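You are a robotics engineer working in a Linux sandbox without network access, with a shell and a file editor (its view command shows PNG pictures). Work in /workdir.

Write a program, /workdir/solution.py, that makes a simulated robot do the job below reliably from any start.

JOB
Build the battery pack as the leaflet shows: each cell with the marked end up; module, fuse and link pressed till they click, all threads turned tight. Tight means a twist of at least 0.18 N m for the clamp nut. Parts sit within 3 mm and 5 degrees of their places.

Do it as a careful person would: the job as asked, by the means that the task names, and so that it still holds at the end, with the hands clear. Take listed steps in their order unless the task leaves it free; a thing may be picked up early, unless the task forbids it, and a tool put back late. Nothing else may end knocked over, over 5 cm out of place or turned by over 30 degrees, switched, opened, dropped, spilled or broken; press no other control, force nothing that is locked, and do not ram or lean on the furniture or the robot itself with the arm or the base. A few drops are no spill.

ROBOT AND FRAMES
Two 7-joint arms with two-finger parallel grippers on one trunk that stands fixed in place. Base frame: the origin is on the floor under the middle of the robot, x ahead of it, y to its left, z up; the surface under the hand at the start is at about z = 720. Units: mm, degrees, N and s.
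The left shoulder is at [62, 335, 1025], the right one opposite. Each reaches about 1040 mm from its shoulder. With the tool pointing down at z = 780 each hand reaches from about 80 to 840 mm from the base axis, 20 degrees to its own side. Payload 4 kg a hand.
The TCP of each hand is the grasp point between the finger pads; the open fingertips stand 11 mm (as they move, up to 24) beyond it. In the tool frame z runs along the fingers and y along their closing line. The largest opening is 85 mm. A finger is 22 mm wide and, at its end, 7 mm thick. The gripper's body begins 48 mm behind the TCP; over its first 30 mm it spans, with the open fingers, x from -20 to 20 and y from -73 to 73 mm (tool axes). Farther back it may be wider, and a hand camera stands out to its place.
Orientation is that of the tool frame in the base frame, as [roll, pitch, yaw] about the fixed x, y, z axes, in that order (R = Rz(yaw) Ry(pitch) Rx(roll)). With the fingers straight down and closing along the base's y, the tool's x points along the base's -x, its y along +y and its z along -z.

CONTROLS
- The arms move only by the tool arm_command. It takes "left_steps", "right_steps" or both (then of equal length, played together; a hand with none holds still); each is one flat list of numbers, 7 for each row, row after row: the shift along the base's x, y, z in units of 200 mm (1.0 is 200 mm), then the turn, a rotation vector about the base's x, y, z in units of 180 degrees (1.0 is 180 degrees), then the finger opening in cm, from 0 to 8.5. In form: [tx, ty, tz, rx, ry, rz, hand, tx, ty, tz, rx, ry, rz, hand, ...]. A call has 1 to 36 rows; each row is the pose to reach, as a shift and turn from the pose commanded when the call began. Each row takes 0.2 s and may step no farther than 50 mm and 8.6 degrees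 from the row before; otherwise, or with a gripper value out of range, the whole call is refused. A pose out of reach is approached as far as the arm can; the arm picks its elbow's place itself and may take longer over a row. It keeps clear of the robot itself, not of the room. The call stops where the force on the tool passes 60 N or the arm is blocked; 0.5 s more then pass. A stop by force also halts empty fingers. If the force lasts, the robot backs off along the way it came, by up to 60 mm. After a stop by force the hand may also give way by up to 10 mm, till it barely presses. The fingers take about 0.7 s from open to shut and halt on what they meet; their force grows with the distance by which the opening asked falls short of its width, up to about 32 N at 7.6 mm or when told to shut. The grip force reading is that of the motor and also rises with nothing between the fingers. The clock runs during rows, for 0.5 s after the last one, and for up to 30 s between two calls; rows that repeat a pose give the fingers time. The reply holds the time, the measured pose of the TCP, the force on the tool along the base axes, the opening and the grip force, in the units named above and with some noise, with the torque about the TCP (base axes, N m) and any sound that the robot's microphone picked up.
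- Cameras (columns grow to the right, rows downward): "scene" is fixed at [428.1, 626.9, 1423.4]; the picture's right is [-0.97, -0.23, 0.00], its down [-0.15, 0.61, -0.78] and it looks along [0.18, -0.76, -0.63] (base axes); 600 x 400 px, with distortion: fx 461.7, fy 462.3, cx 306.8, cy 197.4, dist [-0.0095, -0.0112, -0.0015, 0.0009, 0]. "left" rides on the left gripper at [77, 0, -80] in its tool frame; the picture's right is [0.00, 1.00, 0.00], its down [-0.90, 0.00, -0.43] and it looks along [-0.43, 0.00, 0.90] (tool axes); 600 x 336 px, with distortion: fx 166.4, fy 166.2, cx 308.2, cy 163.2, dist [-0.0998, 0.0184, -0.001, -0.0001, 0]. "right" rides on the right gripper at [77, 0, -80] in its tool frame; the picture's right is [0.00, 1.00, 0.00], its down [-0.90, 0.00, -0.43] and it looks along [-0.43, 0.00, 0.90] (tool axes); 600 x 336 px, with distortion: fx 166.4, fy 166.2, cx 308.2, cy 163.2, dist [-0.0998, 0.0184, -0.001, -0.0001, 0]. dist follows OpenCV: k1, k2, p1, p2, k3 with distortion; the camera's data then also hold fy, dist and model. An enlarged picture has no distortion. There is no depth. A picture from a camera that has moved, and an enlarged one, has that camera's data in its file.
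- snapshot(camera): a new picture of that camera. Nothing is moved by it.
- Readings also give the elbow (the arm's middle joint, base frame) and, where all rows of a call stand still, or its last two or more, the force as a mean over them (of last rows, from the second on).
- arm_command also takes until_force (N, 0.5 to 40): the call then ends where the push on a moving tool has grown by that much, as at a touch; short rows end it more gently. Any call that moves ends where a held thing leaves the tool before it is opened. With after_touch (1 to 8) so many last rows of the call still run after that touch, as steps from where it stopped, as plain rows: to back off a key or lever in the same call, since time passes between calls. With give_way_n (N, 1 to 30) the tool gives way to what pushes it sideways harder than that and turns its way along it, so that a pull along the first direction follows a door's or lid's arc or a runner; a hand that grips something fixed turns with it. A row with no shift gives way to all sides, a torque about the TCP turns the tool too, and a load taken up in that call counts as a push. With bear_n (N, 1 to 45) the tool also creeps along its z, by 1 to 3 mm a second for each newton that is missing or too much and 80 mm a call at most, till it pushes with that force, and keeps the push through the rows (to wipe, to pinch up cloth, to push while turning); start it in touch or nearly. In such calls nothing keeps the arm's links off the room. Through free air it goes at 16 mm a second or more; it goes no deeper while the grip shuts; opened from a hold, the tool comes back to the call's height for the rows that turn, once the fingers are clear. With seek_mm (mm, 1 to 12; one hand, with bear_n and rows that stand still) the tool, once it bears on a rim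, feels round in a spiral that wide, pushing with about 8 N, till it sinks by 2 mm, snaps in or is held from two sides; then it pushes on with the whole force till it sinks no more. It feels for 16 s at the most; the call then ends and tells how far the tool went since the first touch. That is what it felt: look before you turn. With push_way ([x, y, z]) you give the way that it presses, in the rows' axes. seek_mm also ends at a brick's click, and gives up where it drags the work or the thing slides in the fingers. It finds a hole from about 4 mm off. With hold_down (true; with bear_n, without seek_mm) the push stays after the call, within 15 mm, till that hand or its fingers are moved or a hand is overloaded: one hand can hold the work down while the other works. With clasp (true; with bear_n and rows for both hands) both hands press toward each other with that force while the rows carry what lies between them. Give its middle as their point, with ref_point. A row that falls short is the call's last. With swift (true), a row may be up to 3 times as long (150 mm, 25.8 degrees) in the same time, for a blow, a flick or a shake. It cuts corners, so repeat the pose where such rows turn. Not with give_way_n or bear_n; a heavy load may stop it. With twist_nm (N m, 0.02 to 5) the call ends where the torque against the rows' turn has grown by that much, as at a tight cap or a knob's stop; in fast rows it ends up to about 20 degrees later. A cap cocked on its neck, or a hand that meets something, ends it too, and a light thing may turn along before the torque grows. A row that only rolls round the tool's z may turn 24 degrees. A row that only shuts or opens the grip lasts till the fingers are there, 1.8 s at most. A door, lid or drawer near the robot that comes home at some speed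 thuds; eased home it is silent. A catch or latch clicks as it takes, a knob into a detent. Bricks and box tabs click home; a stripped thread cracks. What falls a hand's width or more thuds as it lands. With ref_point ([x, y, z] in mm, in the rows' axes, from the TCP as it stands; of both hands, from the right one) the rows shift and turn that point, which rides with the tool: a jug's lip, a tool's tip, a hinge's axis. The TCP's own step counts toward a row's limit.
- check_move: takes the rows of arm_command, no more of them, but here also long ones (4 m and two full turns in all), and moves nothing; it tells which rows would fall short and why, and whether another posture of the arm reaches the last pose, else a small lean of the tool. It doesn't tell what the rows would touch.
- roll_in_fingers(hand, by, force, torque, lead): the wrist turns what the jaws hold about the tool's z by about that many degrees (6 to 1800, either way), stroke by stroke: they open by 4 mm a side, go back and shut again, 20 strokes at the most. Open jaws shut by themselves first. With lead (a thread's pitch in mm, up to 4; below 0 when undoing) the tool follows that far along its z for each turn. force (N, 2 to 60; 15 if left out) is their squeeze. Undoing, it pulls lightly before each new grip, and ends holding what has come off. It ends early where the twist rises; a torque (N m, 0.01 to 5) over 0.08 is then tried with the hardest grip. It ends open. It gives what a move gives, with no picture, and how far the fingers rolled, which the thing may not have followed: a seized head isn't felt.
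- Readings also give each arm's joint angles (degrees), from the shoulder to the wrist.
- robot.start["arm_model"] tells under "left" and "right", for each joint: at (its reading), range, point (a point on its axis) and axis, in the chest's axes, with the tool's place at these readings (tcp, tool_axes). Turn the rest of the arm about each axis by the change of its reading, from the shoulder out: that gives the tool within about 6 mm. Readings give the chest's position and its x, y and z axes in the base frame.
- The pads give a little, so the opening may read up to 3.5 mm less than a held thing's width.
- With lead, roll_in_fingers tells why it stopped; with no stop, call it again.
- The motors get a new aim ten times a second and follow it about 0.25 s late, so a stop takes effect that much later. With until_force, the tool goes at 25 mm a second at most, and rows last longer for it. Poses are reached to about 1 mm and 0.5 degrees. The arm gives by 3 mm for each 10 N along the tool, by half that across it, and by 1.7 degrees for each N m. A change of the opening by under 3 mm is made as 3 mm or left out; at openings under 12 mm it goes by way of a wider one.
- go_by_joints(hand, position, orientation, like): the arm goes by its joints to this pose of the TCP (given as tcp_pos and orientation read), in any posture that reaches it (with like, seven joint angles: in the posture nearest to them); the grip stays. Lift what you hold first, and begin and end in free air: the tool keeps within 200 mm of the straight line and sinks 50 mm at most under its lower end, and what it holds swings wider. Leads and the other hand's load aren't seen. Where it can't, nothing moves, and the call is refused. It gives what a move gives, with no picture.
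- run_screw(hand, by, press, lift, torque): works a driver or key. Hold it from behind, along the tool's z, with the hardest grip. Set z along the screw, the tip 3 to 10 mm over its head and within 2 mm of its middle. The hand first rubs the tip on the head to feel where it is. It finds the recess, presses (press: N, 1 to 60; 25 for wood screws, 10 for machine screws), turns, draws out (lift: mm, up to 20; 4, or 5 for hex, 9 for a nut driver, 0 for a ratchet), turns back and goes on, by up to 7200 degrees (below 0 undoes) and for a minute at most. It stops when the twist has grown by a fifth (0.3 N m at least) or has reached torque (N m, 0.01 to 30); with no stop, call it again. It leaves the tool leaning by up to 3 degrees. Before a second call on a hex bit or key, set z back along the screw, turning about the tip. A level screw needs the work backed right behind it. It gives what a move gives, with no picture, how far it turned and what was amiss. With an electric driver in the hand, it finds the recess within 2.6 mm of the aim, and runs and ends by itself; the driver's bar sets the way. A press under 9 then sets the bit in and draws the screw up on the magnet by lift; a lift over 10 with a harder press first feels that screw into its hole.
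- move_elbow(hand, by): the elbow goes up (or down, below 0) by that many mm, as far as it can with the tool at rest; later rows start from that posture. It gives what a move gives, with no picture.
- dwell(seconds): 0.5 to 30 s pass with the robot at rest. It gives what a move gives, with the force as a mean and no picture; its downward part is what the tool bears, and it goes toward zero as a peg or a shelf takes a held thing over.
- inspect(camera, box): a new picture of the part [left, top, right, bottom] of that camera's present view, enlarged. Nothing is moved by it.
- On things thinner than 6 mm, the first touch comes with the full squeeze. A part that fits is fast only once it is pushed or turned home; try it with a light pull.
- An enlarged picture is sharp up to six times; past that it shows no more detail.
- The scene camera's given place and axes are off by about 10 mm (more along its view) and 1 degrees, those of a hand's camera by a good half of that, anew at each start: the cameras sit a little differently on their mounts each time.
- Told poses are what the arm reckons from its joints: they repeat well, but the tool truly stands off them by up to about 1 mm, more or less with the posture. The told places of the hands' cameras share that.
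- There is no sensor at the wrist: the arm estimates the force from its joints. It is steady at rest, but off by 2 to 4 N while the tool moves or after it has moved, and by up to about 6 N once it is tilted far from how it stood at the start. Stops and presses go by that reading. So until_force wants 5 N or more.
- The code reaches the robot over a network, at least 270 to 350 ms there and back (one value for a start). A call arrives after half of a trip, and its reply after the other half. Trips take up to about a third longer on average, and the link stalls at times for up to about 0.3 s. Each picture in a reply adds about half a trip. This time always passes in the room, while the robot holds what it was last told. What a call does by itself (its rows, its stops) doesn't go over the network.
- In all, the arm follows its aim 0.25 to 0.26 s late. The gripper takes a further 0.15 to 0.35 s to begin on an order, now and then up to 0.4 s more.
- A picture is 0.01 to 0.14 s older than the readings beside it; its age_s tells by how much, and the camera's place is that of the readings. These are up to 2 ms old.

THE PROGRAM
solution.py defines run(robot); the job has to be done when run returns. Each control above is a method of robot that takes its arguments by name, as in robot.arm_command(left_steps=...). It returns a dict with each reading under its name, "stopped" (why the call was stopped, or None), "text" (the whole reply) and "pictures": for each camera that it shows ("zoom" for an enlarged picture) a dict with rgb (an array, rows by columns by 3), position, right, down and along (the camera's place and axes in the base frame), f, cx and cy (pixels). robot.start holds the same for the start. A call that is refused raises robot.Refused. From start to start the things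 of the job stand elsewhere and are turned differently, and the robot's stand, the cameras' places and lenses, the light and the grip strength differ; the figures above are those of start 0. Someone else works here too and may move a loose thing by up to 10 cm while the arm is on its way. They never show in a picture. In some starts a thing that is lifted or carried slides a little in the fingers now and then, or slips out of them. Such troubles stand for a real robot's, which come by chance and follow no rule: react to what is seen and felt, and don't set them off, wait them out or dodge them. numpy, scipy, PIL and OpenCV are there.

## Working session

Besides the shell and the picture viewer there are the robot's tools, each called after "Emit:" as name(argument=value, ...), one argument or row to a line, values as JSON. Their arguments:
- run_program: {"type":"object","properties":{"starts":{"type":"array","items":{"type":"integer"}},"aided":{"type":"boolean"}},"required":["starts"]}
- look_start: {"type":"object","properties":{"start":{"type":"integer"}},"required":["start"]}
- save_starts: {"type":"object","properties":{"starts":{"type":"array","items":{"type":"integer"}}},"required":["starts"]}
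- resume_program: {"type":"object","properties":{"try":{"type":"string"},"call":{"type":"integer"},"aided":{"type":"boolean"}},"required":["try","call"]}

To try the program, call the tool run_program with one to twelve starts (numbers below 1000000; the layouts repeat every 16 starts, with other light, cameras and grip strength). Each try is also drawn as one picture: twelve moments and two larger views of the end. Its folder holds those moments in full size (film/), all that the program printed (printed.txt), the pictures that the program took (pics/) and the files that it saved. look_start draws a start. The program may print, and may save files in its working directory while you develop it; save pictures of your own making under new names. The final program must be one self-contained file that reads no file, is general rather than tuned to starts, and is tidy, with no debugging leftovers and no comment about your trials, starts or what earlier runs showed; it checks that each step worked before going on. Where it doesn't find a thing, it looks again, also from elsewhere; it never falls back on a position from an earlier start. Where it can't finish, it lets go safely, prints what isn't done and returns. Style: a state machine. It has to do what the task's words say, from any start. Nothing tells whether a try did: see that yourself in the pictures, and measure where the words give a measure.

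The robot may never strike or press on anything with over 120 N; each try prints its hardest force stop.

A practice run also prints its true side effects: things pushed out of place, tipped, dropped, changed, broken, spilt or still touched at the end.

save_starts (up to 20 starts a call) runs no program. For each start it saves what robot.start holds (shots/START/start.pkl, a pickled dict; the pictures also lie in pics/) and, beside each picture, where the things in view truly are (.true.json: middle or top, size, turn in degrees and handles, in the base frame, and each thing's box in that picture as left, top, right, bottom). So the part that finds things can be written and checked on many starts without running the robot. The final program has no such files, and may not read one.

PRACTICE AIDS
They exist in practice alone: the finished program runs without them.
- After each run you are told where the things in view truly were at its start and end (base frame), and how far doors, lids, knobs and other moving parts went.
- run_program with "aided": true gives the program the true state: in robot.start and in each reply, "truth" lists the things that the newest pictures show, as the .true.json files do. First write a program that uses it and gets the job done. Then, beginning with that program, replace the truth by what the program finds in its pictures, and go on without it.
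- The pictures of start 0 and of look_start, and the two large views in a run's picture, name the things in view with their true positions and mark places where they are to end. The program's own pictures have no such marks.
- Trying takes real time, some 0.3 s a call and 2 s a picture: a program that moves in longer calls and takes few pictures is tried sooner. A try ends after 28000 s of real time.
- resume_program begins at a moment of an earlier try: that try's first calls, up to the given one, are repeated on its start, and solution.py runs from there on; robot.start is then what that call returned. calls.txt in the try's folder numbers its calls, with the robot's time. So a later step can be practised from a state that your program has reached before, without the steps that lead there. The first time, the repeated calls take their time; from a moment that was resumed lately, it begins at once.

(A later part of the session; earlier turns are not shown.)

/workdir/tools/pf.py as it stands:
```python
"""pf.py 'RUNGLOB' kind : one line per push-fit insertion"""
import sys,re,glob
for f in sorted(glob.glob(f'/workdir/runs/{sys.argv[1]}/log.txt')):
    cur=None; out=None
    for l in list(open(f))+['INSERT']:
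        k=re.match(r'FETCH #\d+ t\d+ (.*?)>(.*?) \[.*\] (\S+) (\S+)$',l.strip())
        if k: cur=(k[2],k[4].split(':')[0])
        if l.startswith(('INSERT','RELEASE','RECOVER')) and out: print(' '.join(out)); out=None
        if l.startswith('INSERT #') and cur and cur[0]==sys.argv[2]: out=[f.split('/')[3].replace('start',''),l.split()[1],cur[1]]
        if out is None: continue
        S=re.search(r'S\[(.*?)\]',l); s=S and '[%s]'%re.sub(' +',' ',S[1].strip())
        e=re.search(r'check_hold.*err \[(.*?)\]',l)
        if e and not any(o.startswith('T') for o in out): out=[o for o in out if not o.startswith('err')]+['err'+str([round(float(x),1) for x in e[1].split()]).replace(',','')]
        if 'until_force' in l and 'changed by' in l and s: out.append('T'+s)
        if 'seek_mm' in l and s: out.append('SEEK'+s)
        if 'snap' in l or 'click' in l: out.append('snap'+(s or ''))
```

Emit:
run_program(
  starts=[764,765,766,767,768,769,770,771,772,773,774,775],
  aided=true,
)

```text
start 764: the program ran to its end; ended at 2213 s after 1191 calls; force stops 0; side effects: bp cell4 on the floor; picture: runs/055_start764/film.png
truly, at the start (base frame, mm): pack cradle middle [726.0, -61.0, 765.0], turned -89.0 degrees; pack cell middle [552.0, 284.0, 752.0], turned 100.0 degrees; pack cell middle [593.0, 262.0, 752.0], turned -165.0 degrees; pack cell middle [596.0, 221.0, 752.0], turned 178.0 degrees; pack cell middle [715.0, 223.0, 758.0], turned -90.0 degrees; pack cell middle [620.0, 156.0, 752.0], turned 27.0 degrees; pack cell middle [715.0, 177.0, 758.0], turned -90.0 degrees; pack cell middle [591.0, 107.0, 752.0], turned 10.0 degrees; pack cell middle [773.0, 91.0, 752.0], turned -121.0 degrees; cell clamp middle [642.0, -78.0, 726.0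], turned -92.0 degrees; contact strip middle [574.0, -57.0, 738.0], turned -100.0 degrees; clamp nut middle [595.0, -362.0, 727.0], turned 153.0 degrees; clamp nut middle [586.0, -298.0, 727.0], turned 37.0 degrees; guard module middle [669.0, -312.0, 729.0], turned 9.0 degrees; pack fuse middle [748.0, -462.0, 724.0], turned -29.0 degrees; arming link middle [717.0, -401.0, 726.0], turned 136.0 degrees
truly, at the end (base frame, mm): pack cradle middle [723.0, -60.0, 765.0], turned -89.0 degrees; pack cell middle [742.0, -24.0, 764.0], turned 175.0 degrees; pack cell middle [743.0, -72.0, 764.0], turned 61.0 degrees; pack cell middle [744.0, -120.0, 764.0], turned -121.0 degrees; pack cell middle [742.0, 0.0, 764.0], turned -120.0 degrees; pack cell middle [248.0, 149.0, 9.0], turned -110.0 degrees; pack cell middle [742.0, -48.0, 764.0], turned -57.0 degrees; pack cell middle [742.0, 24.0, 764.0], turned 86.0 degrees; pack cell middle [743.0, -96.0, 764.0], turned -167.0 degrees; cell clamp middle [642.0, -78.0, 726.0], turned -92.0 degrees; contact strip middle [574.0, -57.0, 738.0], turned -100.0 degrees; clamp nut middle [595.0, -362.0, 727.0], turned 153.0 degrees; clamp nut middle [586.0, -298.0, 727.0], turned 37.0 degrees; guard module middle [669.0, -312.0, 729.0], turned 9.0 degrees; pack fuse middle [748.0, -462.0, 724.0], turned -29.0 degrees; arming link middle [717.0, -401.0, 726.0], turned 136.0 degrees
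Setback in fetch: the left arm was held up: stopped in row 6 (left hand): the held thing left the tool; the commanded pose is now the measured one
Setback in fetch: the left arm was held up: stopped in row 5 (left hand): the held thing left the tool; the commanded pose is now the measured one
Setback in examine: the cell is not where it was
Setback in check_seat: the cell 8 (minus up) is not in its seat
Setback in check_seat: the cell 8 (minus up) is not in its seat
Setback in check_seat: the cell 8 (minus up) is not in its seat
Setback in check_seat: the cell 8 (minus up) is not in its seat
Setback in check_seat: the cell 8 (minus up) is not in its seat
Setback in check_seat: the cell 8 (minus up) is not in its seat
Setback in check_seat: the cell 8 (minus up) is not in its seat
Setback in check_seat: the cell 8 (minus up) is not in its seat
Setback in check_seat: the cell 8 (minus up) is not in its seat
Not done: cell 8 (minus up), clamp, contact strip, right nut, left nut, guard module, fuse, link

start 765: the program ran to its end; ended at 1797 s after 712 calls; force stops 0; side effects: none; picture: runs/055_start765/film.png
truly, at the start (base frame, mm): pack cradle middle [742.0, 93.0, 765.0], turned -90.0 degrees; pack cell middle [659.0, 439.0, 758.0], turned -89.0 degrees; pack cell middle [782.0, 401.0, 752.0], turned 174.0 degrees; pack cell middle [660.0, 393.0, 758.0], turned -89.0 degrees; pack cell middle [710.0, 394.0, 758.0], turned -89.0 degrees; pack cell middle [661.0, 347.0, 758.0], turned -89.0 degrees; pack cell middle [711.0, 348.0, 758.0], turned -89.0 degrees; pack cell middle [667.0, 239.0, 752.0], turned 62.0 degrees; pack cell middle [777.0, 315.0, 752.0], turned 16.0 degrees; cell clamp middle [612.0, 101.0, 726.0], turned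 -95.0 degrees; contact strip middle [573.0, 352.0, 728.0], turned 72.0 degrees; clamp nut middle [565.0, -216.0, 727.0], turned -169.0 degrees; clamp nut middle [625.0, -108.0, 727.0], turned 26.0 degrees; guard module middle [567.0, 24.0, 729.0], turned 32.0 degrees; pack fuse middle [757.0, -320.0, 724.0], turned -57.0 degrees; arming link middle [639.0, -202.0, 726.0], turned -153.0 degrees
truly, at the end (base frame, mm): pack cradle middle [666.0, 70.0, 765.0], turned -92.0 degrees; pack cell middle [685.0, 57.0, 764.0], turned -165.0 degrees; pack cell middle [684.0, 33.0, 764.0], turned -16.0 degrees; pack cell middle [687.0, 105.0, 764.0], turned -52.0 degrees; pack cell middle [688.0, 129.0, 764.0], turned 157.0 degrees; pack cell middle [688.0, 153.0, 764.0], turned -125.0 degrees; pack cell middle [686.0, 81.0, 764.0], turned 120.0 degrees; pack cell middle [684.0, 9.0, 764.0], turned 91.0 degrees; pack cell middle [683.0, -15.0, 764.0], turned -9.0 degrees; cell clamp middle [685.0, 69.0, 793.0], turned -92.0 degrees; contact strip middle [685.0, 69.0, 805.0], turned -92.0 degrees; clamp nut middle [682.0, -38.0, 810.0], turned 11.0 degrees; clamp nut middle [689.0, 176.0, 810.0], turned 12.0 degrees; guard module middle [640.0, 130.0, 743.0], turned -92.0 degrees; pack fuse middle [638.0, 59.0, 749.0], turned 88.0 degrees; arming link middle [636.0, -4.0, 750.0], turned 89.0 degrees
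Setback in fetch: the left arm was held up: stopped in row 6 (left hand): the held thing left the tool; the commanded pose is now the measured one
The battery pack is built.

start 766: the program ran to its end; ended at 1708 s after 650 calls; force stops 0; side effects: none; picture: runs/055_start766/film.png
truly, at the start (base frame, mm): pack cradle middle [690.0, 0.0, 765.0], turned -90.0 degrees; pack cell middle [489.0, 292.0, 752.0], turned 118.0 degrees; pack cell middle [713.0, 323.0, 752.0], turned -15.0 degrees; pack cell middle [497.0, 250.0, 752.0], turned -68.0 degrees; pack cell middle [665.0, 273.0, 758.0], turned -90.0 degrees; pack cell middle [510.0, 202.0, 752.0], turned -23.0 degrees; pack cell middle [665.0, 227.0, 758.0], turned -90.0 degrees; pack cell middle [527.0, 155.0, 752.0], turned -132.0 degrees; pack cell middle [717.0, 183.0, 752.0], turned 36.0 degrees; cell clamp middle [597.0, 19.0, 726.0], turned -94.0 degrees; contact strip middle [504.0, -16.0, 738.0], turned -89.0 degrees; clamp nut middle [738.0, -162.0, 727.0], turned 2.0 degrees; clamp nut middle [700.0, -406.0, 727.0], turned 102.0 degrees; guard module middle [601.0, -265.0, 729.0], turned -34.0 degrees; pack fuse middle [723.0, -259.0, 724.0], turned -101.0 degrees; arming link middle [518.0, -172.0, 726.0], turned -44.0 degrees
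truly, at the end (base frame, mm): pack cradle middle [690.0, -6.0, 765.0], turned -91.0 degrees; pack cell middle [709.0, -66.0, 764.0], turned -163.0 degrees; pack cell middle [709.0, -43.0, 764.0], turned 90.0 degrees; pack cell middle [710.0, 29.0, 764.0], turned 21.0 degrees; pack cell middle [710.0, 53.0, 764.0], turned 136.0 degrees; pack cell middle [709.0, -18.0, 764.0], turned 80.0 degrees; pack cell middle [710.0, 5.0, 764.0], turned -122.0 degrees; pack cell middle [711.0, 78.0, 764.0], turned 62.0 degrees; pack cell middle [708.0, -90.0, 764.0], turned 154.0 degrees; cell clamp middle [709.0, -6.0, 793.0], turned -91.0 degrees; contact strip middle [709.0, -6.0, 805.0], turned -91.0 degrees; clamp nut middle [711.0, 101.0, 810.0], turned 44.0 degrees; clamp nut middle [708.0, -113.0, 810.0], turned -99.0 degrees; guard module middle [664.0, 54.0, 742.0], turned -91.0 degrees; pack fuse middle [662.0, -17.0, 749.0], turned 89.0 degrees; arming link middle [661.0, -81.0, 750.0], turned 88.0 degrees
The battery pack is built.

start 767: the program ran to its end; ended at 2050 s after 857 calls; force stops 0; side effects: none; picture: runs/055_start767/film.png
truly, at the start (base frame, mm): pack cradle middle [744.0, -9.0, 765.0], turned -90.0 degrees; pack cell middle [542.0, 183.0, 752.0], turned -97.0 degrees; pack cell middle [775.0, 255.0, 752.0], turned 140.0 degrees; pack cell middle [659.0, 295.0, 758.0], turned -94.0 degrees; pack cell middle [709.0, 292.0, 758.0], turned -94.0 degrees; pack cell middle [538.0, 272.0, 752.0], turned -139.0 degrees; pack cell middle [706.0, 246.0, 758.0], turned -94.0 degrees; pack cell middle [596.0, 239.0, 752.0], turned -137.0 degrees; pack cell middle [697.0, 149.0, 752.0], turned 131.0 degrees; cell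 clamp middle [635.0, 0.0, 726.0], turned -90.0 degrees; contact strip middle [603.0, -76.0, 736.0], turned 112.0 degrees; clamp nut middle [604.0, -253.0, 727.0], turned -99.0 degrees; clamp nut middle [518.0, -108.0, 727.0], turned 8.0 degrees; guard module middle [680.0, -365.0, 729.0], turned 68.0 degrees; pack fuse middle [741.0, -380.0, 724.0], turned -163.0 degrees; arming link middle [622.0, -341.0, 726.0], turned -28.0 degrees
truly, at the end (base frame, mm): pack cradle middle [671.0, -2.0, 765.0], turned -91.0 degrees; pack cell middle [691.0, -14.0, 764.0], turned -10.0 degrees; pack cell middle [691.0, -86.0, 764.0], turned -36.0 degrees; pack cell middle [691.0, -38.0, 764.0], turned 96.0 degrees; pack cell middle [691.0, 10.0, 764.0], turned -128.0 degrees; pack cell middle [691.0, -62.0, 764.0], turned -66.0 degrees; pack cell middle [692.0, 58.0, 764.0], turned -127.0 degrees; pack cell middle [692.0, 34.0, 764.0], turned 161.0 degrees; pack cell middle [692.0, 82.0, 764.0], turned 125.0 degrees; cell clamp middle [691.0, -2.0, 793.0], turned -90.0 degrees; contact strip middle [691.0, -3.0, 805.0], turned 89.0 degrees; clamp nut middle [690.0, -109.0, 810.0], turned -73.0 degrees; clamp nut middle [692.0, 105.0, 810.0], turned 6.0 degrees; guard module middle [645.0, 59.0, 742.0], turned -90.0 degrees; pack fuse middle [644.0, -13.0, 749.0], turned 89.0 degrees; arming link middle [644.0, -76.0, 750.0], turned 89.0 degrees
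Setback in press: the fuse has not clearly gone into its socket
Setback in press: the fuse has not clearly gone into its socket
Setback in set_down: the right arm was held up: stopped in row 13 (right hand): the held thing left the tool; the commanded pose is now the measured one
The battery pack is built.

start 768: the program ran to its end; ended at 2220 s after 940 calls; force stops 0; side effects: none; picture: runs/055_start768/film.png
truly, at the start (base frame, mm): pack cradle middle [727.0, -100.0, 765.0], turned -95.0 degrees; pack cell middle [618.0, 236.0, 752.0], turned 120.0 degrees; pack cell middle [771.0, 178.0, 752.0], turned -130.0 degrees; pack cell middle [546.0, 215.0, 752.0], turned -146.0 degrees; pack cell middle [715.0, 173.0, 758.0], turned -90.0 degrees; pack cell middle [613.0, 99.0, 752.0], turned 98.0 degrees; pack cell middle [715.0, 127.0, 758.0], turned -90.0 degrees; pack cell middle [588.0, 152.0, 752.0], turned -79.0 degrees; pack cell middle [772.0, 80.0, 752.0], turned 18.0 degrees; cell clamp middle [635.0, -100.0, 726.0], turned -90.0 degrees; contact strip middle [593.0, -80.0, 733.0], turned 90.0 degrees; clamp nut middle [545.0, -262.0, 727.0], turned -126.0 degrees; clamp nut middle [649.0, -423.0, 727.0], turned -107.0 degrees; guard module middle [774.0, -475.0, 729.0], turned 175.0 degrees; pack fuse middle [648.0, -316.0, 724.0], turned 73.0 degrees; arming link middle [578.0, -448.0, 726.0], turned 50.0 degrees
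truly, at the end (base frame, mm): pack cradle middle [648.0, -68.0, 765.0], turned -97.0 degrees; pack cell middle [658.0, -154.0, 764.0], turned -176.0 degrees; pack cell middle [663.0, -107.0, 764.0], turned -139.0 degrees; pack cell middle [666.0, -83.0, 764.0], turned -60.0 degrees; pack cell middle [669.0, -59.0, 764.0], turned -67.0 degrees; pack cell middle [677.0, 13.0, 764.0], turned 167.0 degrees; pack cell middle [674.0, -11.0, 764.0], turned -66.0 degrees; pack cell middle [672.0, -35.0, 764.0], turned 3.0 degrees; pack cell middle [660.0, -130.0, 764.0], turned -35.0 degrees; cell clamp middle [667.0, -71.0, 793.0], turned -97.0 degrees; contact strip middle [667.0, -71.0, 805.0], turned 83.0 degrees; clamp nut middle [680.0, 36.0, 810.0], turned 0.0 degrees; clamp nut middle [655.0, -177.0, 810.0], turned -135.0 degrees; guard module middle [628.0, -6.0, 742.0], turned -97.0 degrees; pack fuse middle [619.0, -77.0, 749.0], turned 83.0 degrees; arming link middle [612.0, -140.0, 750.0], turned 83.0 degrees
Setback in hand_over: the left arm was held up: stopped in row 9 (left hand): the held thing left the tool; the commanded pose is now the measured one
Setback in fetch: the left arm was held up: stopped in row 6 (left hand): the held thing left the tool; the commanded pose is now the measured one
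Setback in insert: the contact strip has slid too far in the fingers
The battery pack is built.

start 769: the program ran to its end; ended at 1669 s after 641 calls; force stops 0; side effects: none; picture: runs/055_start769/film.png
truly, at the start (base frame, mm): pack cradle middle [697.0, -71.0, 765.0], turned -88.0 degrees; pack cell middle [526.0, 252.0, 752.0], turned 63.0 degrees; pack cell middle [718.0, 264.0, 752.0], turned 41.0 degrees; pack cell middle [494.0, 183.0, 752.0], turned 112.0 degrees; pack cell middle [665.0, 223.0, 758.0], turned -90.0 degrees; pack cell middle [538.0, 160.0, 752.0], turned 21.0 degrees; pack cell middle [665.0, 177.0, 758.0], turned -90.0 degrees; pack cell middle [542.0, -205.0, 752.0], turned -18.0 degrees; pack cell middle [715.0, 159.0, 752.0], turned 10.0 degrees; cell clamp middle [585.0, -50.0, 726.0], turned -90.0 degrees; contact strip middle [542.0, 14.0, 738.0], turned 105.0 degrees; clamp nut middle [722.0, -289.0, 727.0], turned 66.0 degrees; clamp nut middle [496.0, -229.0, 727.0], turned -17.0 degrees; guard module middle [587.0, -384.0, 729.0], turned 176.0 degrees; pack fuse middle [598.0, -205.0, 724.0], turned -23.0 degrees; arming link middle [491.0, -164.0, 726.0], turned 31.0 degrees
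truly, at the end (base frame, mm): pack cradle middle [668.0, -44.0, 765.0], turned -88.0 degrees; pack cell middle [686.0, -7.0, 764.0], turned 152.0 degrees; pack cell middle [689.0, -79.0, 764.0], turned 19.0 degrees; pack cell middle [688.0, -55.0, 764.0], turned 34.0 degrees; pack cell middle [685.0, 17.0, 764.0], turned -119.0 degrees; pack cell middle [690.0, -103.0, 764.0], turned -103.0 degrees; pack cell middle [687.0, -31.0, 764.0], turned 133.0 degrees; pack cell middle [684.0, 41.0, 764.0], turned -78.0 degrees; pack cell middle [691.0, -127.0, 764.0], turned 160.0 degrees; cell clamp middle [687.0, -44.0, 793.0], turned -88.0 degrees; contact strip middle [687.0, -44.0, 805.0], turned 92.0 degrees; clamp nut middle [683.0, 64.0, 810.0], turned 128.0 degrees; clamp nut middle [692.0, -150.0, 810.0], turned 142.0 degrees; guard module middle [638.0, 15.0, 742.0], turned -88.0 degrees; pack fuse middle [641.0, -57.0, 749.0], turned 92.0 degrees; arming link middle [644.0, -120.0, 750.0], turned 93.0 degrees
The battery pack is built.

start 770: the program ran to its end; ended at 3166 s after 1462 calls; force stops 1, the hardest at 60 N; side effects: none; picture: runs/055_start770/film.png
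truly, at the start (base frame, mm): pack cradle middle [740.0, 0.0, 765.0], turned -90.0 degrees; pack cell middle [635.0, 364.0, 752.0], turned 20.0 degrees; pack cell middle [775.0, 344.0, 752.0], turned 59.0 degrees; pack cell middle [561.0, 203.0, 752.0], turned 141.0 degrees; pack cell middle [715.0, 273.0, 758.0], turned -90.0 degrees; pack cell middle [603.0, 262.0, 752.0], turned -129.0 degrees; pack cell middle [715.0, 227.0, 758.0], turned -90.0 degrees; pack cell middle [568.0, 160.0, 752.0], turned 141.0 degrees; pack cell middle [773.0, 165.0, 752.0], turned -95.0 degrees; cell clamp middle [650.0, -5.0, 726.0], turned -95.0 degrees; contact strip middle [547.0, 7.0, 738.0], turned -86.0 degrees; clamp nut middle [626.0, -210.0, 727.0], turned -107.0 degrees; clamp nut middle [533.0, -215.0, 727.0], turned 153.0 degrees; guard module middle [628.0, -338.0, 729.0], turned -96.0 degrees; pack fuse middle [702.0, -377.0, 724.0], turned -12.0 degrees; arming link middle [765.0, -219.0, 726.0], turned 128.0 degrees
truly, at the end (base frame, mm): pack cradle middle [681.0, 20.0, 765.0], turned -89.0 degrees; pack cell middle [703.0, -39.0, 764.0], turned 66.0 degrees; pack cell middle [702.0, -15.0, 764.0], turned 138.0 degrees; pack cell middle [702.0, 9.0, 764.0], turned -126.0 degrees; pack cell middle [700.0, 81.0, 764.0], turned 136.0 degrees; pack cell middle [701.0, 57.0, 764.0], turned 140.0 degrees; pack cell middle [701.0, 33.0, 764.0], turned -121.0 degrees; pack cell middle [700.0, 105.0, 764.0], turned 127.0 degrees; pack cell middle [703.0, -63.0, 764.0], turned 141.0 degrees; cell clamp middle [701.0, 21.0, 793.0], turned -89.0 degrees; contact strip middle [701.0, 21.0, 805.0], turned -89.0 degrees; clamp nut middle [704.0, -86.0, 810.0], turned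 -152.0 degrees; clamp nut middle [699.0, 128.0, 810.0], turned 108.0 degrees; guard module middle [653.0, 80.0, 742.0], turned -89.0 degrees; pack fuse middle [655.0, 8.0, 750.0], turned 91.0 degrees; arming link middle [674.0, -47.0, 744.0], turned 91.0 degrees
Setback in fetch: the fingers shut to 0 mm, not to 22 mm
Setback in press_home: the link was not felt in its seat
Setback in drag: the fingertips came down on something
Setback in drag: the fingertips came down on something
Not done: link

start 771: the program ran to its end; ended at 1692 s after 630 calls; force stops 0; side effects: none; picture: runs/055_start771/film.png
truly, at the start (base frame, mm): pack cradle middle [667.0, -119.0, 765.0], turned -94.0 degrees; pack cell middle [515.0, 191.0, 752.0], turned 98.0 degrees; pack cell middle [720.0, 233.0, 752.0], turned 165.0 degrees; pack cell middle [615.0, 173.0, 758.0], turned -90.0 degrees; pack cell middle [665.0, 173.0, 758.0], turned -90.0 degrees; pack cell middle [560.0, 204.0, 752.0], turned -67.0 degrees; pack cell middle [665.0, 127.0, 758.0], turned -90.0 degrees; pack cell middle [599.0, 39.0, 752.0], turned 169.0 degrees; pack cell middle [729.0, 66.0, 752.0], turned -22.0 degrees; cell clamp middle [585.0, -100.0, 726.0], turned -90.0 degrees; contact strip middle [514.0, -54.0, 738.0], turned 77.0 degrees; clamp nut middle [538.0, -366.0, 727.0], turned 120.0 degrees; clamp nut middle [732.0, -376.0, 727.0], turned 13.0 degrees; guard module middle [517.0, -296.0, 729.0], turned -166.0 degrees; pack fuse middle [580.0, -299.0, 724.0], turned 38.0 degrees; arming link middle [715.0, -488.0, 726.0], turned 43.0 degrees
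truly, at the end (base frame, mm): pack cradle middle [631.0, -97.0, 765.0], turned -95.0 degrees; pack cell middle [654.0, -63.0, 764.0], turned -165.0 degrees; pack cell middle [643.0, -183.0, 764.0], turned -6.0 degrees; pack cell middle [645.0, -159.0, 764.0], turned -154.0 degrees; pack cell middle [652.0, -87.0, 764.0], turned -109.0 degrees; pack cell middle [647.0, -135.0, 764.0], turned -40.0 degrees; pack cell middle [657.0, -39.0, 764.0], turned -47.0 degrees; pack cell middle [659.0, -16.0, 764.0], turned -180.0 degrees; pack cell middle [650.0, -111.0, 764.0], turned -56.0 degrees; cell clamp middle [651.0, -100.0, 793.0], turned -96.0 degrees; contact strip middle [651.0, -100.0, 805.0], turned -96.0 degrees; clamp nut middle [641.0, -205.0, 810.0], turned 72.0 degrees; clamp nut middle [661.0, 8.0, 810.0], turned 88.0 degrees; guard module middle [610.0, -35.0, 742.0], turned -95.0 degrees; pack fuse middle [603.0, -107.0, 750.0], turned 85.0 degrees; arming link middle [597.0, -169.0, 750.0], turned 83.0 degrees
The battery pack is built.

start 772: the program ran to its end; ended at 1984 s after 789 calls; force stops 0; side effects: none; picture: runs/055_start772/film.png
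truly, at the start (base frame, mm): pack cradle middle [745.0, -1.0, 765.0], turned -91.0 degrees; pack cell middle [540.0, 303.0, 752.0], turned 74.0 degrees; pack cell middle [771.0, 337.0, 752.0], turned -174.0 degrees; pack cell middle [585.0, 274.0, 752.0], turned -71.0 degrees; pack cell middle [710.0, 276.0, 758.0], turned -89.0 degrees; pack cell middle [549.0, 175.0, 752.0], turned 116.0 degrees; pack cell middle [711.0, 230.0, 758.0], turned -89.0 degrees; pack cell middle [608.0, 182.0, 752.0], turned 132.0 degrees; pack cell middle [774.0, 187.0, 752.0], turned -109.0 degrees; cell clamp middle [638.0, -4.0, 726.0], turned -89.0 degrees; contact strip middle [579.0, -6.0, 738.0], turned -111.0 degrees; clamp nut middle [592.0, -296.0, 727.0], turned 87.0 degrees; clamp nut middle [608.0, -234.0, 727.0], turned 50.0 degrees; guard module middle [735.0, -429.0, 729.0], turned -82.0 degrees; pack fuse middle [551.0, -205.0, 724.0], turned 128.0 degrees; arming link middle [701.0, -427.0, 726.0], turned 91.0 degrees
truly, at the end (base frame, mm): pack cradle middle [676.0, -8.0, 765.0], turned -91.0 degrees; pack cell middle [695.0, -68.0, 764.0], turned 132.0 degrees; pack cell middle [695.0, -44.0, 764.0], turned 8.0 degrees; pack cell middle [696.0, 28.0, 764.0], turned -131.0 degrees; pack cell middle [697.0, 52.0, 764.0], turned 136.0 degrees; pack cell middle [697.0, 76.0, 764.0], turned 101.0 degrees; pack cell middle [696.0, 4.0, 764.0], turned -120.0 degrees; pack cell middle [695.0, -20.0, 764.0], turned 86.0 degrees; pack cell middle [695.0, -92.0, 764.0], turned -57.0 degrees; cell clamp middle [696.0, -8.0, 793.0], turned -91.0 degrees; contact strip middle [695.0, -8.0, 805.0], turned 89.0 degrees; clamp nut middle [697.0, 99.0, 810.0], turned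 -48.0 degrees; clamp nut middle [694.0, -115.0, 810.0], turned -133.0 degrees; guard module middle [649.0, 52.0, 742.0], turned -91.0 degrees; pack fuse middle [648.0, -19.0, 749.0], turned 89.0 degrees; arming link middle [648.0, -83.0, 750.0], turned 88.0 degrees
Setback in fetch: the nut is not where it was
The battery pack is built.

start 773: the program ran to its end; ended at 1792 s after 678 calls; force stops 0; side effects: none; picture: runs/055_start773/film.png
truly, at the start (base frame, mm): pack cradle middle [730.0, -120.0, 765.0], turned -92.0 degrees; pack cell middle [610.0, 246.0, 752.0], turned -156.0 degrees; pack cell middle [772.0, 192.0, 752.0], turned -142.0 degrees; pack cell middle [542.0, 169.0, 752.0], turned 173.0 degrees; pack cell middle [715.0, 173.0, 758.0], turned -90.0 degrees; pack cell middle [597.0, 120.0, 752.0], turned -107.0 degrees; pack cell middle [715.0, 127.0, 758.0], turned -90.0 degrees; pack cell middle [554.0, 113.0, 752.0], turned 100.0 degrees; pack cell middle [776.0, 41.0, 752.0], turned 161.0 degrees; cell clamp middle [635.0, -100.0, 726.0], turned -90.0 degrees; contact strip middle [594.0, -105.0, 738.0], turned 79.0 degrees; clamp nut middle [666.0, -376.0, 727.0], turned -127.0 degrees; clamp nut middle [511.0, -99.0, 727.0], turned -130.0 degrees; guard module middle [539.0, -393.0, 729.0], turned -80.0 degrees; pack fuse middle [596.0, -314.0, 724.0], turned 71.0 degrees; arming link middle [633.0, -261.0, 726.0], turned 109.0 degrees
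truly, at the end (base frame, mm): pack cradle middle [638.0, -81.0, 765.0], turned -94.0 degrees; pack cell middle [656.0, -118.0, 764.0], turned 139.0 degrees; pack cell middle [653.0, -166.0, 764.0], turned -26.0 degrees; pack cell middle [655.0, -142.0, 764.0], turned 109.0 degrees; pack cell middle [659.0, -70.0, 764.0], turned -62.0 degrees; pack cell middle [661.0, -46.0, 764.0], turned -139.0 degrees; pack cell middle [662.0, -22.0, 764.0], turned -61.0 degrees; pack cell middle [664.0, 2.0, 764.0], turned 82.0 degrees; pack cell middle [658.0, -94.0, 764.0], turned 158.0 degrees; cell clamp middle [658.0, -82.0, 793.0], turned -94.0 degrees; contact strip middle [658.0, -82.0, 805.0], turned -94.0 degrees; clamp nut middle [665.0, 25.0, 810.0], turned -154.0 degrees; clamp nut middle [651.0, -189.0, 810.0], turned -45.0 degrees; guard module middle [615.0, -19.0, 742.0], turned -94.0 degrees; pack fuse middle [611.0, -91.0, 749.0], turned 86.0 degrees; arming link middle [607.0, -154.0, 750.0], turned 85.0 degrees
The battery pack is built.

start 774: the program ran to its end; ended at 1882 s after 744 calls; force stops 0; side effects: none; picture: runs/055_start774/film.png
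truly, at the start (base frame, mm): pack cradle middle [731.0, 85.0, 765.0], turned -89.0 degrees; pack cell middle [559.0, 329.0, 752.0], turned -148.0 degrees; pack cell middle [776.0, 438.0, 752.0], turned -122.0 degrees; pack cell middle [581.0, 419.0, 752.0], turned -151.0 degrees; pack cell middle [711.0, 353.0, 758.0], turned -91.0 degrees; pack cell middle [602.0, 317.0, 752.0], turned 117.0 degrees; pack cell middle [710.0, 307.0, 758.0], turned -91.0 degrees; pack cell middle [547.0, 258.0, 752.0], turned 81.0 degrees; pack cell middle [778.0, 244.0, 752.0], turned -109.0 degrees; cell clamp middle [635.0, 100.0, 726.0], turned -90.0 degrees; contact strip middle [569.0, 113.0, 734.0], turned -116.0 degrees; clamp nut middle [759.0, -270.0, 727.0], turned 168.0 degrees; clamp nut middle [642.0, -124.0, 727.0], turned 84.0 degrees; guard module middle [616.0, -57.0, 729.0], turned 38.0 degrees; pack fuse middle [554.0, -58.0, 724.0], turned -21.0 degrees; arming link middle [594.0, -194.0, 726.0], turned 25.0 degrees
truly, at the end (base frame, mm): pack cradle middle [651.0, 66.0, 765.0], turned -90.0 degrees; pack cell middle [672.0, 150.0, 764.0], turned -178.0 degrees; pack cell middle [671.0, -18.0, 764.0], turned 3.0 degrees; pack cell middle [671.0, 6.0, 764.0], turned -90.0 degrees; pack cell middle [672.0, 78.0, 764.0], turned 149.0 degrees; pack cell middle [672.0, 54.0, 764.0], turned 25.0 degrees; pack cell middle [672.0, 126.0, 764.0], turned -150.0 degrees; pack cell middle [672.0, 102.0, 764.0], turned -40.0 degrees; pack cell middle [672.0, 30.0, 764.0], turned -26.0 degrees; cell clamp middle [672.0, 66.0, 793.0], turned -91.0 degrees; contact strip middle [672.0, 67.0, 805.0], turned -90.0 degrees; clamp nut middle [672.0, 173.0, 810.0], turned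 -32.0 degrees; clamp nut middle [671.0, -41.0, 810.0], turned -171.0 degrees; guard module middle [625.0, 127.0, 742.0], turned -91.0 degrees; pack fuse middle [624.0, 55.0, 749.0], turned 90.0 degrees; arming link middle [624.0, -9.0, 750.0], turned 90.0 degrees
Setback in insert: the clamp has slid too far in the fingers
The battery pack is built.

start 775: the program ran to its end; ended at 1898 s after 756 calls; force stops 0; side effects: none; picture: runs/055_start775/film.png
truly, at the start (base frame, mm): pack cradle middle [744.0, -9.0, 765.0], turned -94.0 degrees; pack cell middle [596.0, 329.0, 752.0], turned 41.0 degrees; pack cell middle [770.0, 339.0, 752.0], turned -51.0 degrees; pack cell middle [563.0, 245.0, 752.0], turned -36.0 degrees; pack cell middle [714.0, 275.0, 758.0], turned -87.0 degrees; pack cell middle [666.0, 226.0, 758.0], turned -87.0 degrees; pack cell middle [716.0, 229.0, 758.0], turned -87.0 degrees; pack cell middle [604.0, 199.0, 752.0], turned 72.0 degrees; pack cell middle [779.0, 168.0, 752.0], turned 29.0 degrees; cell clamp middle [659.0, -32.0, 726.0], turned -90.0 degrees; contact strip middle [570.0, 32.0, 739.0], turned -73.0 degrees; clamp nut middle [646.0, -351.0, 727.0], turned 134.0 degrees; clamp nut middle [623.0, -259.0, 727.0], turned 149.0 degrees; guard module middle [622.0, -197.0, 729.0], turned 3.0 degrees; pack fuse middle [553.0, -219.0, 724.0], turned -42.0 degrees; arming link middle [597.0, -120.0, 726.0], turned 55.0 degrees
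truly, at the end (base frame, mm): pack cradle middle [691.0, 18.0, 765.0], turned -94.0 degrees; pack cell middle [707.0, -43.0, 764.0], turned -99.0 degrees; pack cell middle [708.0, -19.0, 764.0], turned 139.0 degrees; pack cell middle [713.0, 53.0, 764.0], turned -84.0 degrees; pack cell middle [714.0, 77.0, 764.0], turned 147.0 degrees; pack cell middle [710.0, 5.0, 764.0], turned -133.0 degrees; pack cell middle [711.0, 29.0, 764.0], turned -75.0 degrees; pack cell middle [716.0, 101.0, 764.0], turned 129.0 degrees; pack cell middle [705.0, -67.0, 764.0], turned -2.0 degrees; cell clamp middle [710.0, 17.0, 793.0], turned -94.0 degrees; contact strip middle [710.0, 17.0, 805.0], turned -94.0 degrees; clamp nut middle [717.0, 124.0, 810.0], turned 169.0 degrees; clamp nut middle [704.0, -90.0, 810.0], turned 129.0 degrees; guard module middle [667.0, 80.0, 742.0], turned -94.0 degrees; pack fuse middle [663.0, 8.0, 749.0], turned 86.0 degrees; arming link middle [659.0, -55.0, 750.0], turned 86.0 degrees
Setback in fetch: the fingers shut to 0 mm, not to 25 mm
The battery pack is built.
```

```bash
cd /workdir; grep -n "^[A-Z_]* #\|^PRINT" runs/055_start770/log.txt | sed -n '/link/,$p' | head -60 | cut -c1-200; python3 tools/pf.py '055_*' fuse | cut -c1-200; python3 tools/pf.py '055_*' link | cut -c1-200
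```

```text
618:FETCH #593 t1588 link>[ 561.23 -170.2 ] [ 768.54 -215.98  726.  ] r-35/-142:1.9 r-35/-90:0.0
626:SET_DOWN #602 t1611
634:CHOOSE #609 t1625
635:FETCH #609 t1625 link>link [ 561.23 -170.2   726.  ] l+45/-90:0.3 l+45/-179:2.1
644:PRINT Setback in fetch: the fingers shut to 0 mm, not to 22 mm
646:RECOVER #619 t1647
654:UNFOLD #626 t1659
657:SURVEY #628 t1674
682:CHOOSE #695 t1766
683:EXAMINE #695 t1766
687:CHOOSE #701 t1780
688:FETCH #701 t1780 link>link [ 524.57 -221.87  726.  ] l+45/-91:0.9 l+45/-179:2.1
697:INSERT #711 t1805
705:WORK_IN #720 t1824
710:PRESS #724 t1838
715:RELEASE #728 t1846
719:CHECK_SEAT #731 t1851
724:CHOOSE #739 t1870
725:FETCH #739 t1870 link>link [647.69 -80.91 755.02] l+55/-179:0.9 l+55/-179:1.4
733:INSERT #748 t1890
741:WORK_IN #757 t1904
746:PRESS #761 t1917
751:RELEASE #765 t1925
755:CHOOSE #768 t1930
756:PRESS_HOME #768 t1930
763:PRINT Setback in press_home: the link was not felt in its seat
765:RECOVER #777 t1952
773:UNFOLD #784 t1963
776:SURVEY #786 t1976
801:CHOOSE #853 t2069
802:EXAMINE #853 t2069
806:CHOOSE #859 t2089
807:DRAG #859 t2089
812:PRINT Setback in drag: the fingertips came down on something
814:RECOVER #865 t2110
822:UNFOLD #872 t2119
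825:SURVEY #874 t2132
850:CHOOSE #941 t2224
851:EXAMINE #941 t2224
855:CHOOSE #947 t2244
856:DRAG #947 t2244
864:UNFOLD #956 t2273
867:SURVEY #958 t2282
892:CHOOSE #1025 t2373
893:EXAMINE #1025 t2373
897:CHOOSE #1031 t2394
898:DRAG #1031 t2394
902:PRINT Setback in drag: the fingertips came down on something
904:RECOVER #1035 t2410
912:UNFOLD #1042 t2420
915:SURVEY #1044 t2426
940:CHOOSE #1111 t2517
941:EXAMINE #1111 t2517
945:CHOOSE #1117 t2538
946:DRAG #1117 t2538
954:UNFOLD #1126 t2569
957:SURVEY #1128 t2576
982:CHOOSE #1195 t2668
983:EXAMINE #1195 t2668
987:CHOOSE #1201 t2689
055_765 #654 r+45/178 err[-1.2 0.1 0.2] T[0.7 0.7 6.6] snap[0.7 0.2 1.4]
055_766 #551 l+45/179 err[0.2 -1.4 0.2] T[0.7 -0.5 11.5] SEEK[-2.1 2.7 3.9]
055_767 #560 r-45/0 err[-4.2 0.3 0.4] T[0. 0.4 12.6] SEEK[0.7 4.6 11.8]
055_767 #581 r-45/0 err[-3.7 0.6 -0.1] T[0.3 0.8 12.1] SEEK[4.1 -0.8 1.3]
055_767 #699 r+45/-179 err[-0.2 0.7 -0.6] T[0.9 0.6 12.2] SEEK[-1.3 -1.3 4.8]
055_768 #861 r-55/-6 err[0.2 -0.1 0.7] T[0.2 0.1 6.] snap[0.2 0.1 0.1]
055_769 #581 r+45/-177 err[-0.6 0.8 -0.0] T[0.8 -0. 12.1]
055_770 #574 l+45/-179 err[1.6 0.9 -0.1] T[0.6 -0.4 9.9] SEEK[-3.2 0.4 3.3] snap[-0.8 -1.1 -0.3]
055_771 #555 r-45/-5 err[-1.0 0.3 -0.2] T[0.3 0. 6.1] snap[-0. -1.2 1.6]
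055_772 #689 l+45/179 err[2.5 1.5 -0.4] T[0.4 -1.1 10.6] SEEK[-2.9 -0.8 4.8]
055_773 #586 l+45/176 err[2.2 -0.9 0.1] T[0.3 -0.1 11.] SEEK[-2.9 1.9 4.6]
055_774 #681 r+45/179 err[0.4 0.2 0.1] T[0.2 1.2 12.1] SEEK[-1.7 -0.1 6.]
055_775 #666 r+45/176 err[0.2 -0.2 0.2] T[-0. 0.6 12.3] SEEK[0.7 1.1 5.4] snap[-0.3 -0.3 0.8]
055_765 #680 r+45/178 err[-0.6 -0.0 -0.1] T[0.6 0.3 1.9]
055_766 #615 l+45/179 err[-0.1 -1.4 0.6] T[0. -0.8 9.2] SEEK[-1.9 3.5 1.3]
055_767 #837 l+45/179 err[-0.8 0.1 -0.0] snap[-0.5 -1.8 0.7]
055_768 #904 l+45/173 err[-1.0 -0.7 -0.1] T[-0.2 -0.2 10.1] SEEK[0.2 3.3 2.1]
055_769 #621 r-55/2 err[0.1 0.4 -0.8] snap[0.4 -0.2 0.7]
055_770 #711 l+45/-179 err[1.2 0.4 -0.6] T[0.4 -0.7 7.3] SEEK[-3.3 2. -0.5]
055_770 #748 l+55/-179 err[-0.5 -0.0 -1.9] T[-0.1 -0. 7.3] SEEK[2.7 0.6 1.1]
055_771 #597 l+45/174 err[-1.8 0.2 0.9]
055_772 #754 l+45/179 err[2.9 1.4 0.2] T[-0. -0.3 8.1] SEEK[-5.5 -1.1 1.2]
055_773 #643 l+45/176 err[2.1 -0.2 0.5] T[0.5 -0.6 8.2] SEEK[-2.2 2. 0.3]
055_774 #724 r-45/0 err[-0.6 0.4 0.0] snap[-0.4 -0.3 0.5]
055_775 #719 l+45/176 err[-0.4 -1.6 0.4] T[0.3 -0.3 9.2] SEEK[-0.9 4. 1.4]
```

```bash
cd /workdir; grep -n "^FETCH\|^PRINT\|  truth" runs/055_start764/log.txt | head -24 | cut -c1-420
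```

```text
70:FETCH #89 t111 cell>cell 1 (plus up) [589.43 106.72 752.19] r+30/0:0.0 r+30/76:0.5
95:FETCH #111 t187 cell>cell 3 (plus up) [550.67 284.18 752.24] l-30/105:0.0 l-30/-178:0.1
121:FETCH #135 t236 cell>cell 5 (plus up) [591.32 262.56 752.26] l-30/-104:0.0 l-30/166:0.2
145:FETCH #156 t276 cell>cell 7 (plus up) [618.54 156.17 752.13] l-30/-135:0.0 l-30/166:0.3
153:PRINT Setback in fetch: the left arm was held up: stopped in row 6 (left hand): the held thing left the tool; the commanded pose is now the measured one
154:  truth [('cradle', [724, -60, 765], 0), ('cell', [744, -24, 764], 0), ('cell', [744, -72, 764], 0), ('cell', [596, 221, 752], 0), ('cell', [715, 223, 758], 180), ('cell', [617, 111, 734], 97), ('cell', [715, 177, 758], 180), ('cell', [743, 24, 764], 0), ('cell', [773, 91, 752], 0), ('clamp', [642, -78, 726], 0), ('strip', [574, -57, 738], 0), ('nut', [595, -362, 727], 0), ('nut', [586, -298, 727], 0), ('module',
193:FETCH #241 t408 cell>cell 7 (plus up) [594.62 221.41 752.2 ] l-30/105:0.0 l-30/166:0.3
218:FETCH #264 t478 cell>cell 2 (minus up) [713.81 222.42 758.22] l+30/-60:0.0 l+30/-88:1.7
244:FETCH #285 t517 cell>cell 4 (minus up) [713.9  176.4  758.32] r-30/-119:0.7 r-30/-89:1.5
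270:FETCH #309 t567 cell>cell 6 (minus up) [771.33  90.   752.2 ] l-15/179:0.3 r+15/90:1.0
279:PRINT Setback in fetch: the left arm was held up: stopped in row 5 (left hand): the held thing left the tool; the commanded pose is now the measured one
280:  truth [('cradle', [723, -60, 765], 0), ('cell', [742, -24, 764], 0), ('cell', [743, -72, 764], 0), ('cell', [744, -120, 764], 0), ('cell', [742, 0, 764], 180), ('cell', [248, 149, 9], 90), ('cell', [743, -48, 764], 180), ('cell', [742, 24, 764], 0), ('cell', [768, 74, 729], 90), ('clamp', [642, -78, 726], 0), ('strip', [574, -57, 738], 0), ('nut', [595, -362, 727], 0), ('nut', [586, -298, 727], 0), ('module', [
328:PRINT Setback in examine: the cell is not where it was
329:  truth [('cradle', [723, -60, 765], 0), ('cell', [742, -24, 764], 0), ('cell', [743, -72, 764], 0), ('cell', [744, -120, 764], 0), ('cell', [742, 0, 764], 180), ('cell', [248, 149, 9], 90), ('cell', [743, -48, 764], 180), ('cell', [742, 24, 764], 0), ('cell', [772, 77, 729], 90), ('clamp', [642, -78, 726], 0), ('strip', [574, -57, 738], 0), ('nut', [595, -362, 727], 0), ('nut', [586, -298, 727], 0), ('module', [
373:FETCH #493 t917 cell>[543.   106.33] [769.96  77.71 729.68] l-25/126:0.1 l-25/-90:3.1
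389:FETCH #507 t947 cell>cell 6 (minus up) [543.   106.33 752.5 ] r-15/-165:0.0 r-15/-89:1.1
419:PRINT Setback in check_seat: the cell 8 (minus up) is not in its seat
420:  truth [('cradle', [723, -60, 765], 0), ('cell', [742, -24, 764], 0), ('cell', [743, -72, 764], 0), ('cell', [744, -120, 764], 0), ('cell', [742, 0, 764], 180), ('cell', [248, 149, 9], 90), ('cell', [742, -48, 764], 180), ('cell', [742, 24, 764], 0), ('cell', [743, -96, 764], 180), ('clamp', [642, -78, 726], 0), ('strip', [574, -57, 738], 0), ('nut', [595, -362, 727], 0), ('nut', [586, -298, 727], 0), ('module',
461:PRINT Setback in check_seat: the cell 8 (minus up) is not in its seat
462:  truth [('cradle', [723, -60, 765], 0), ('cell', [742, -24, 764], 0), ('cell', [743, -72, 764], 0), ('cell', [744, -120, 764], 0), ('cell', [742, 0, 764], 180), ('cell', [248, 149, 9], 90), ('cell', [742, -48, 764], 180), ('cell', [742, 24, 764], 0), ('cell', [743, -96, 764], 180), ('clamp', [642, -78, 726], 0), ('strip', [574, -57, 738], 0), ('nut', [595, -362, 727], 0), ('nut', [586, -298, 727], 0), ('module',
504:PRINT Setback in check_seat: the cell 8 (minus up) is not in its seat
505:  truth [('cradle', [723, -60, 765], 0), ('cell', [742, -24, 764], 0), ('cell', [743, -72, 764], 0), ('cell', [744, -120, 764], 0), ('cell', [742, 0, 764], 180), ('cell', [248, 149, 9], 90), ('cell', [742, -48, 764], 180), ('cell', [742, 24, 764], 0), ('cell', [743, -96, 764], 180), ('clamp', [642, -78, 726], 0), ('strip', [574, -57, 738], 0), ('nut', [595, -362, 727], 0), ('nut', [586, -298, 727], 0), ('module',
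546:PRINT Setback in check_seat: the cell 8 (minus up) is not in its seat
547:  truth [('cradle', [723, -60, 765], 0), ('cell', [742, -24, 764], 0), ('cell', [743, -72, 764], 0), ('cell', [744, -120, 764], 0), ('cell', [742, 0, 764], 180), ('cell', [248, 149, 9], 90), ('cell', [742, -48, 764], 180), ('cell', [742, 24, 764], 0), ('cell', [743, -96, 764], 180), ('clamp', [642, -78, 726], 0), ('strip', [574, -57, 738], 0), ('nut', [595, -362, 727], 0), ('nut', [586, -298, 727], 0), ('module',
```

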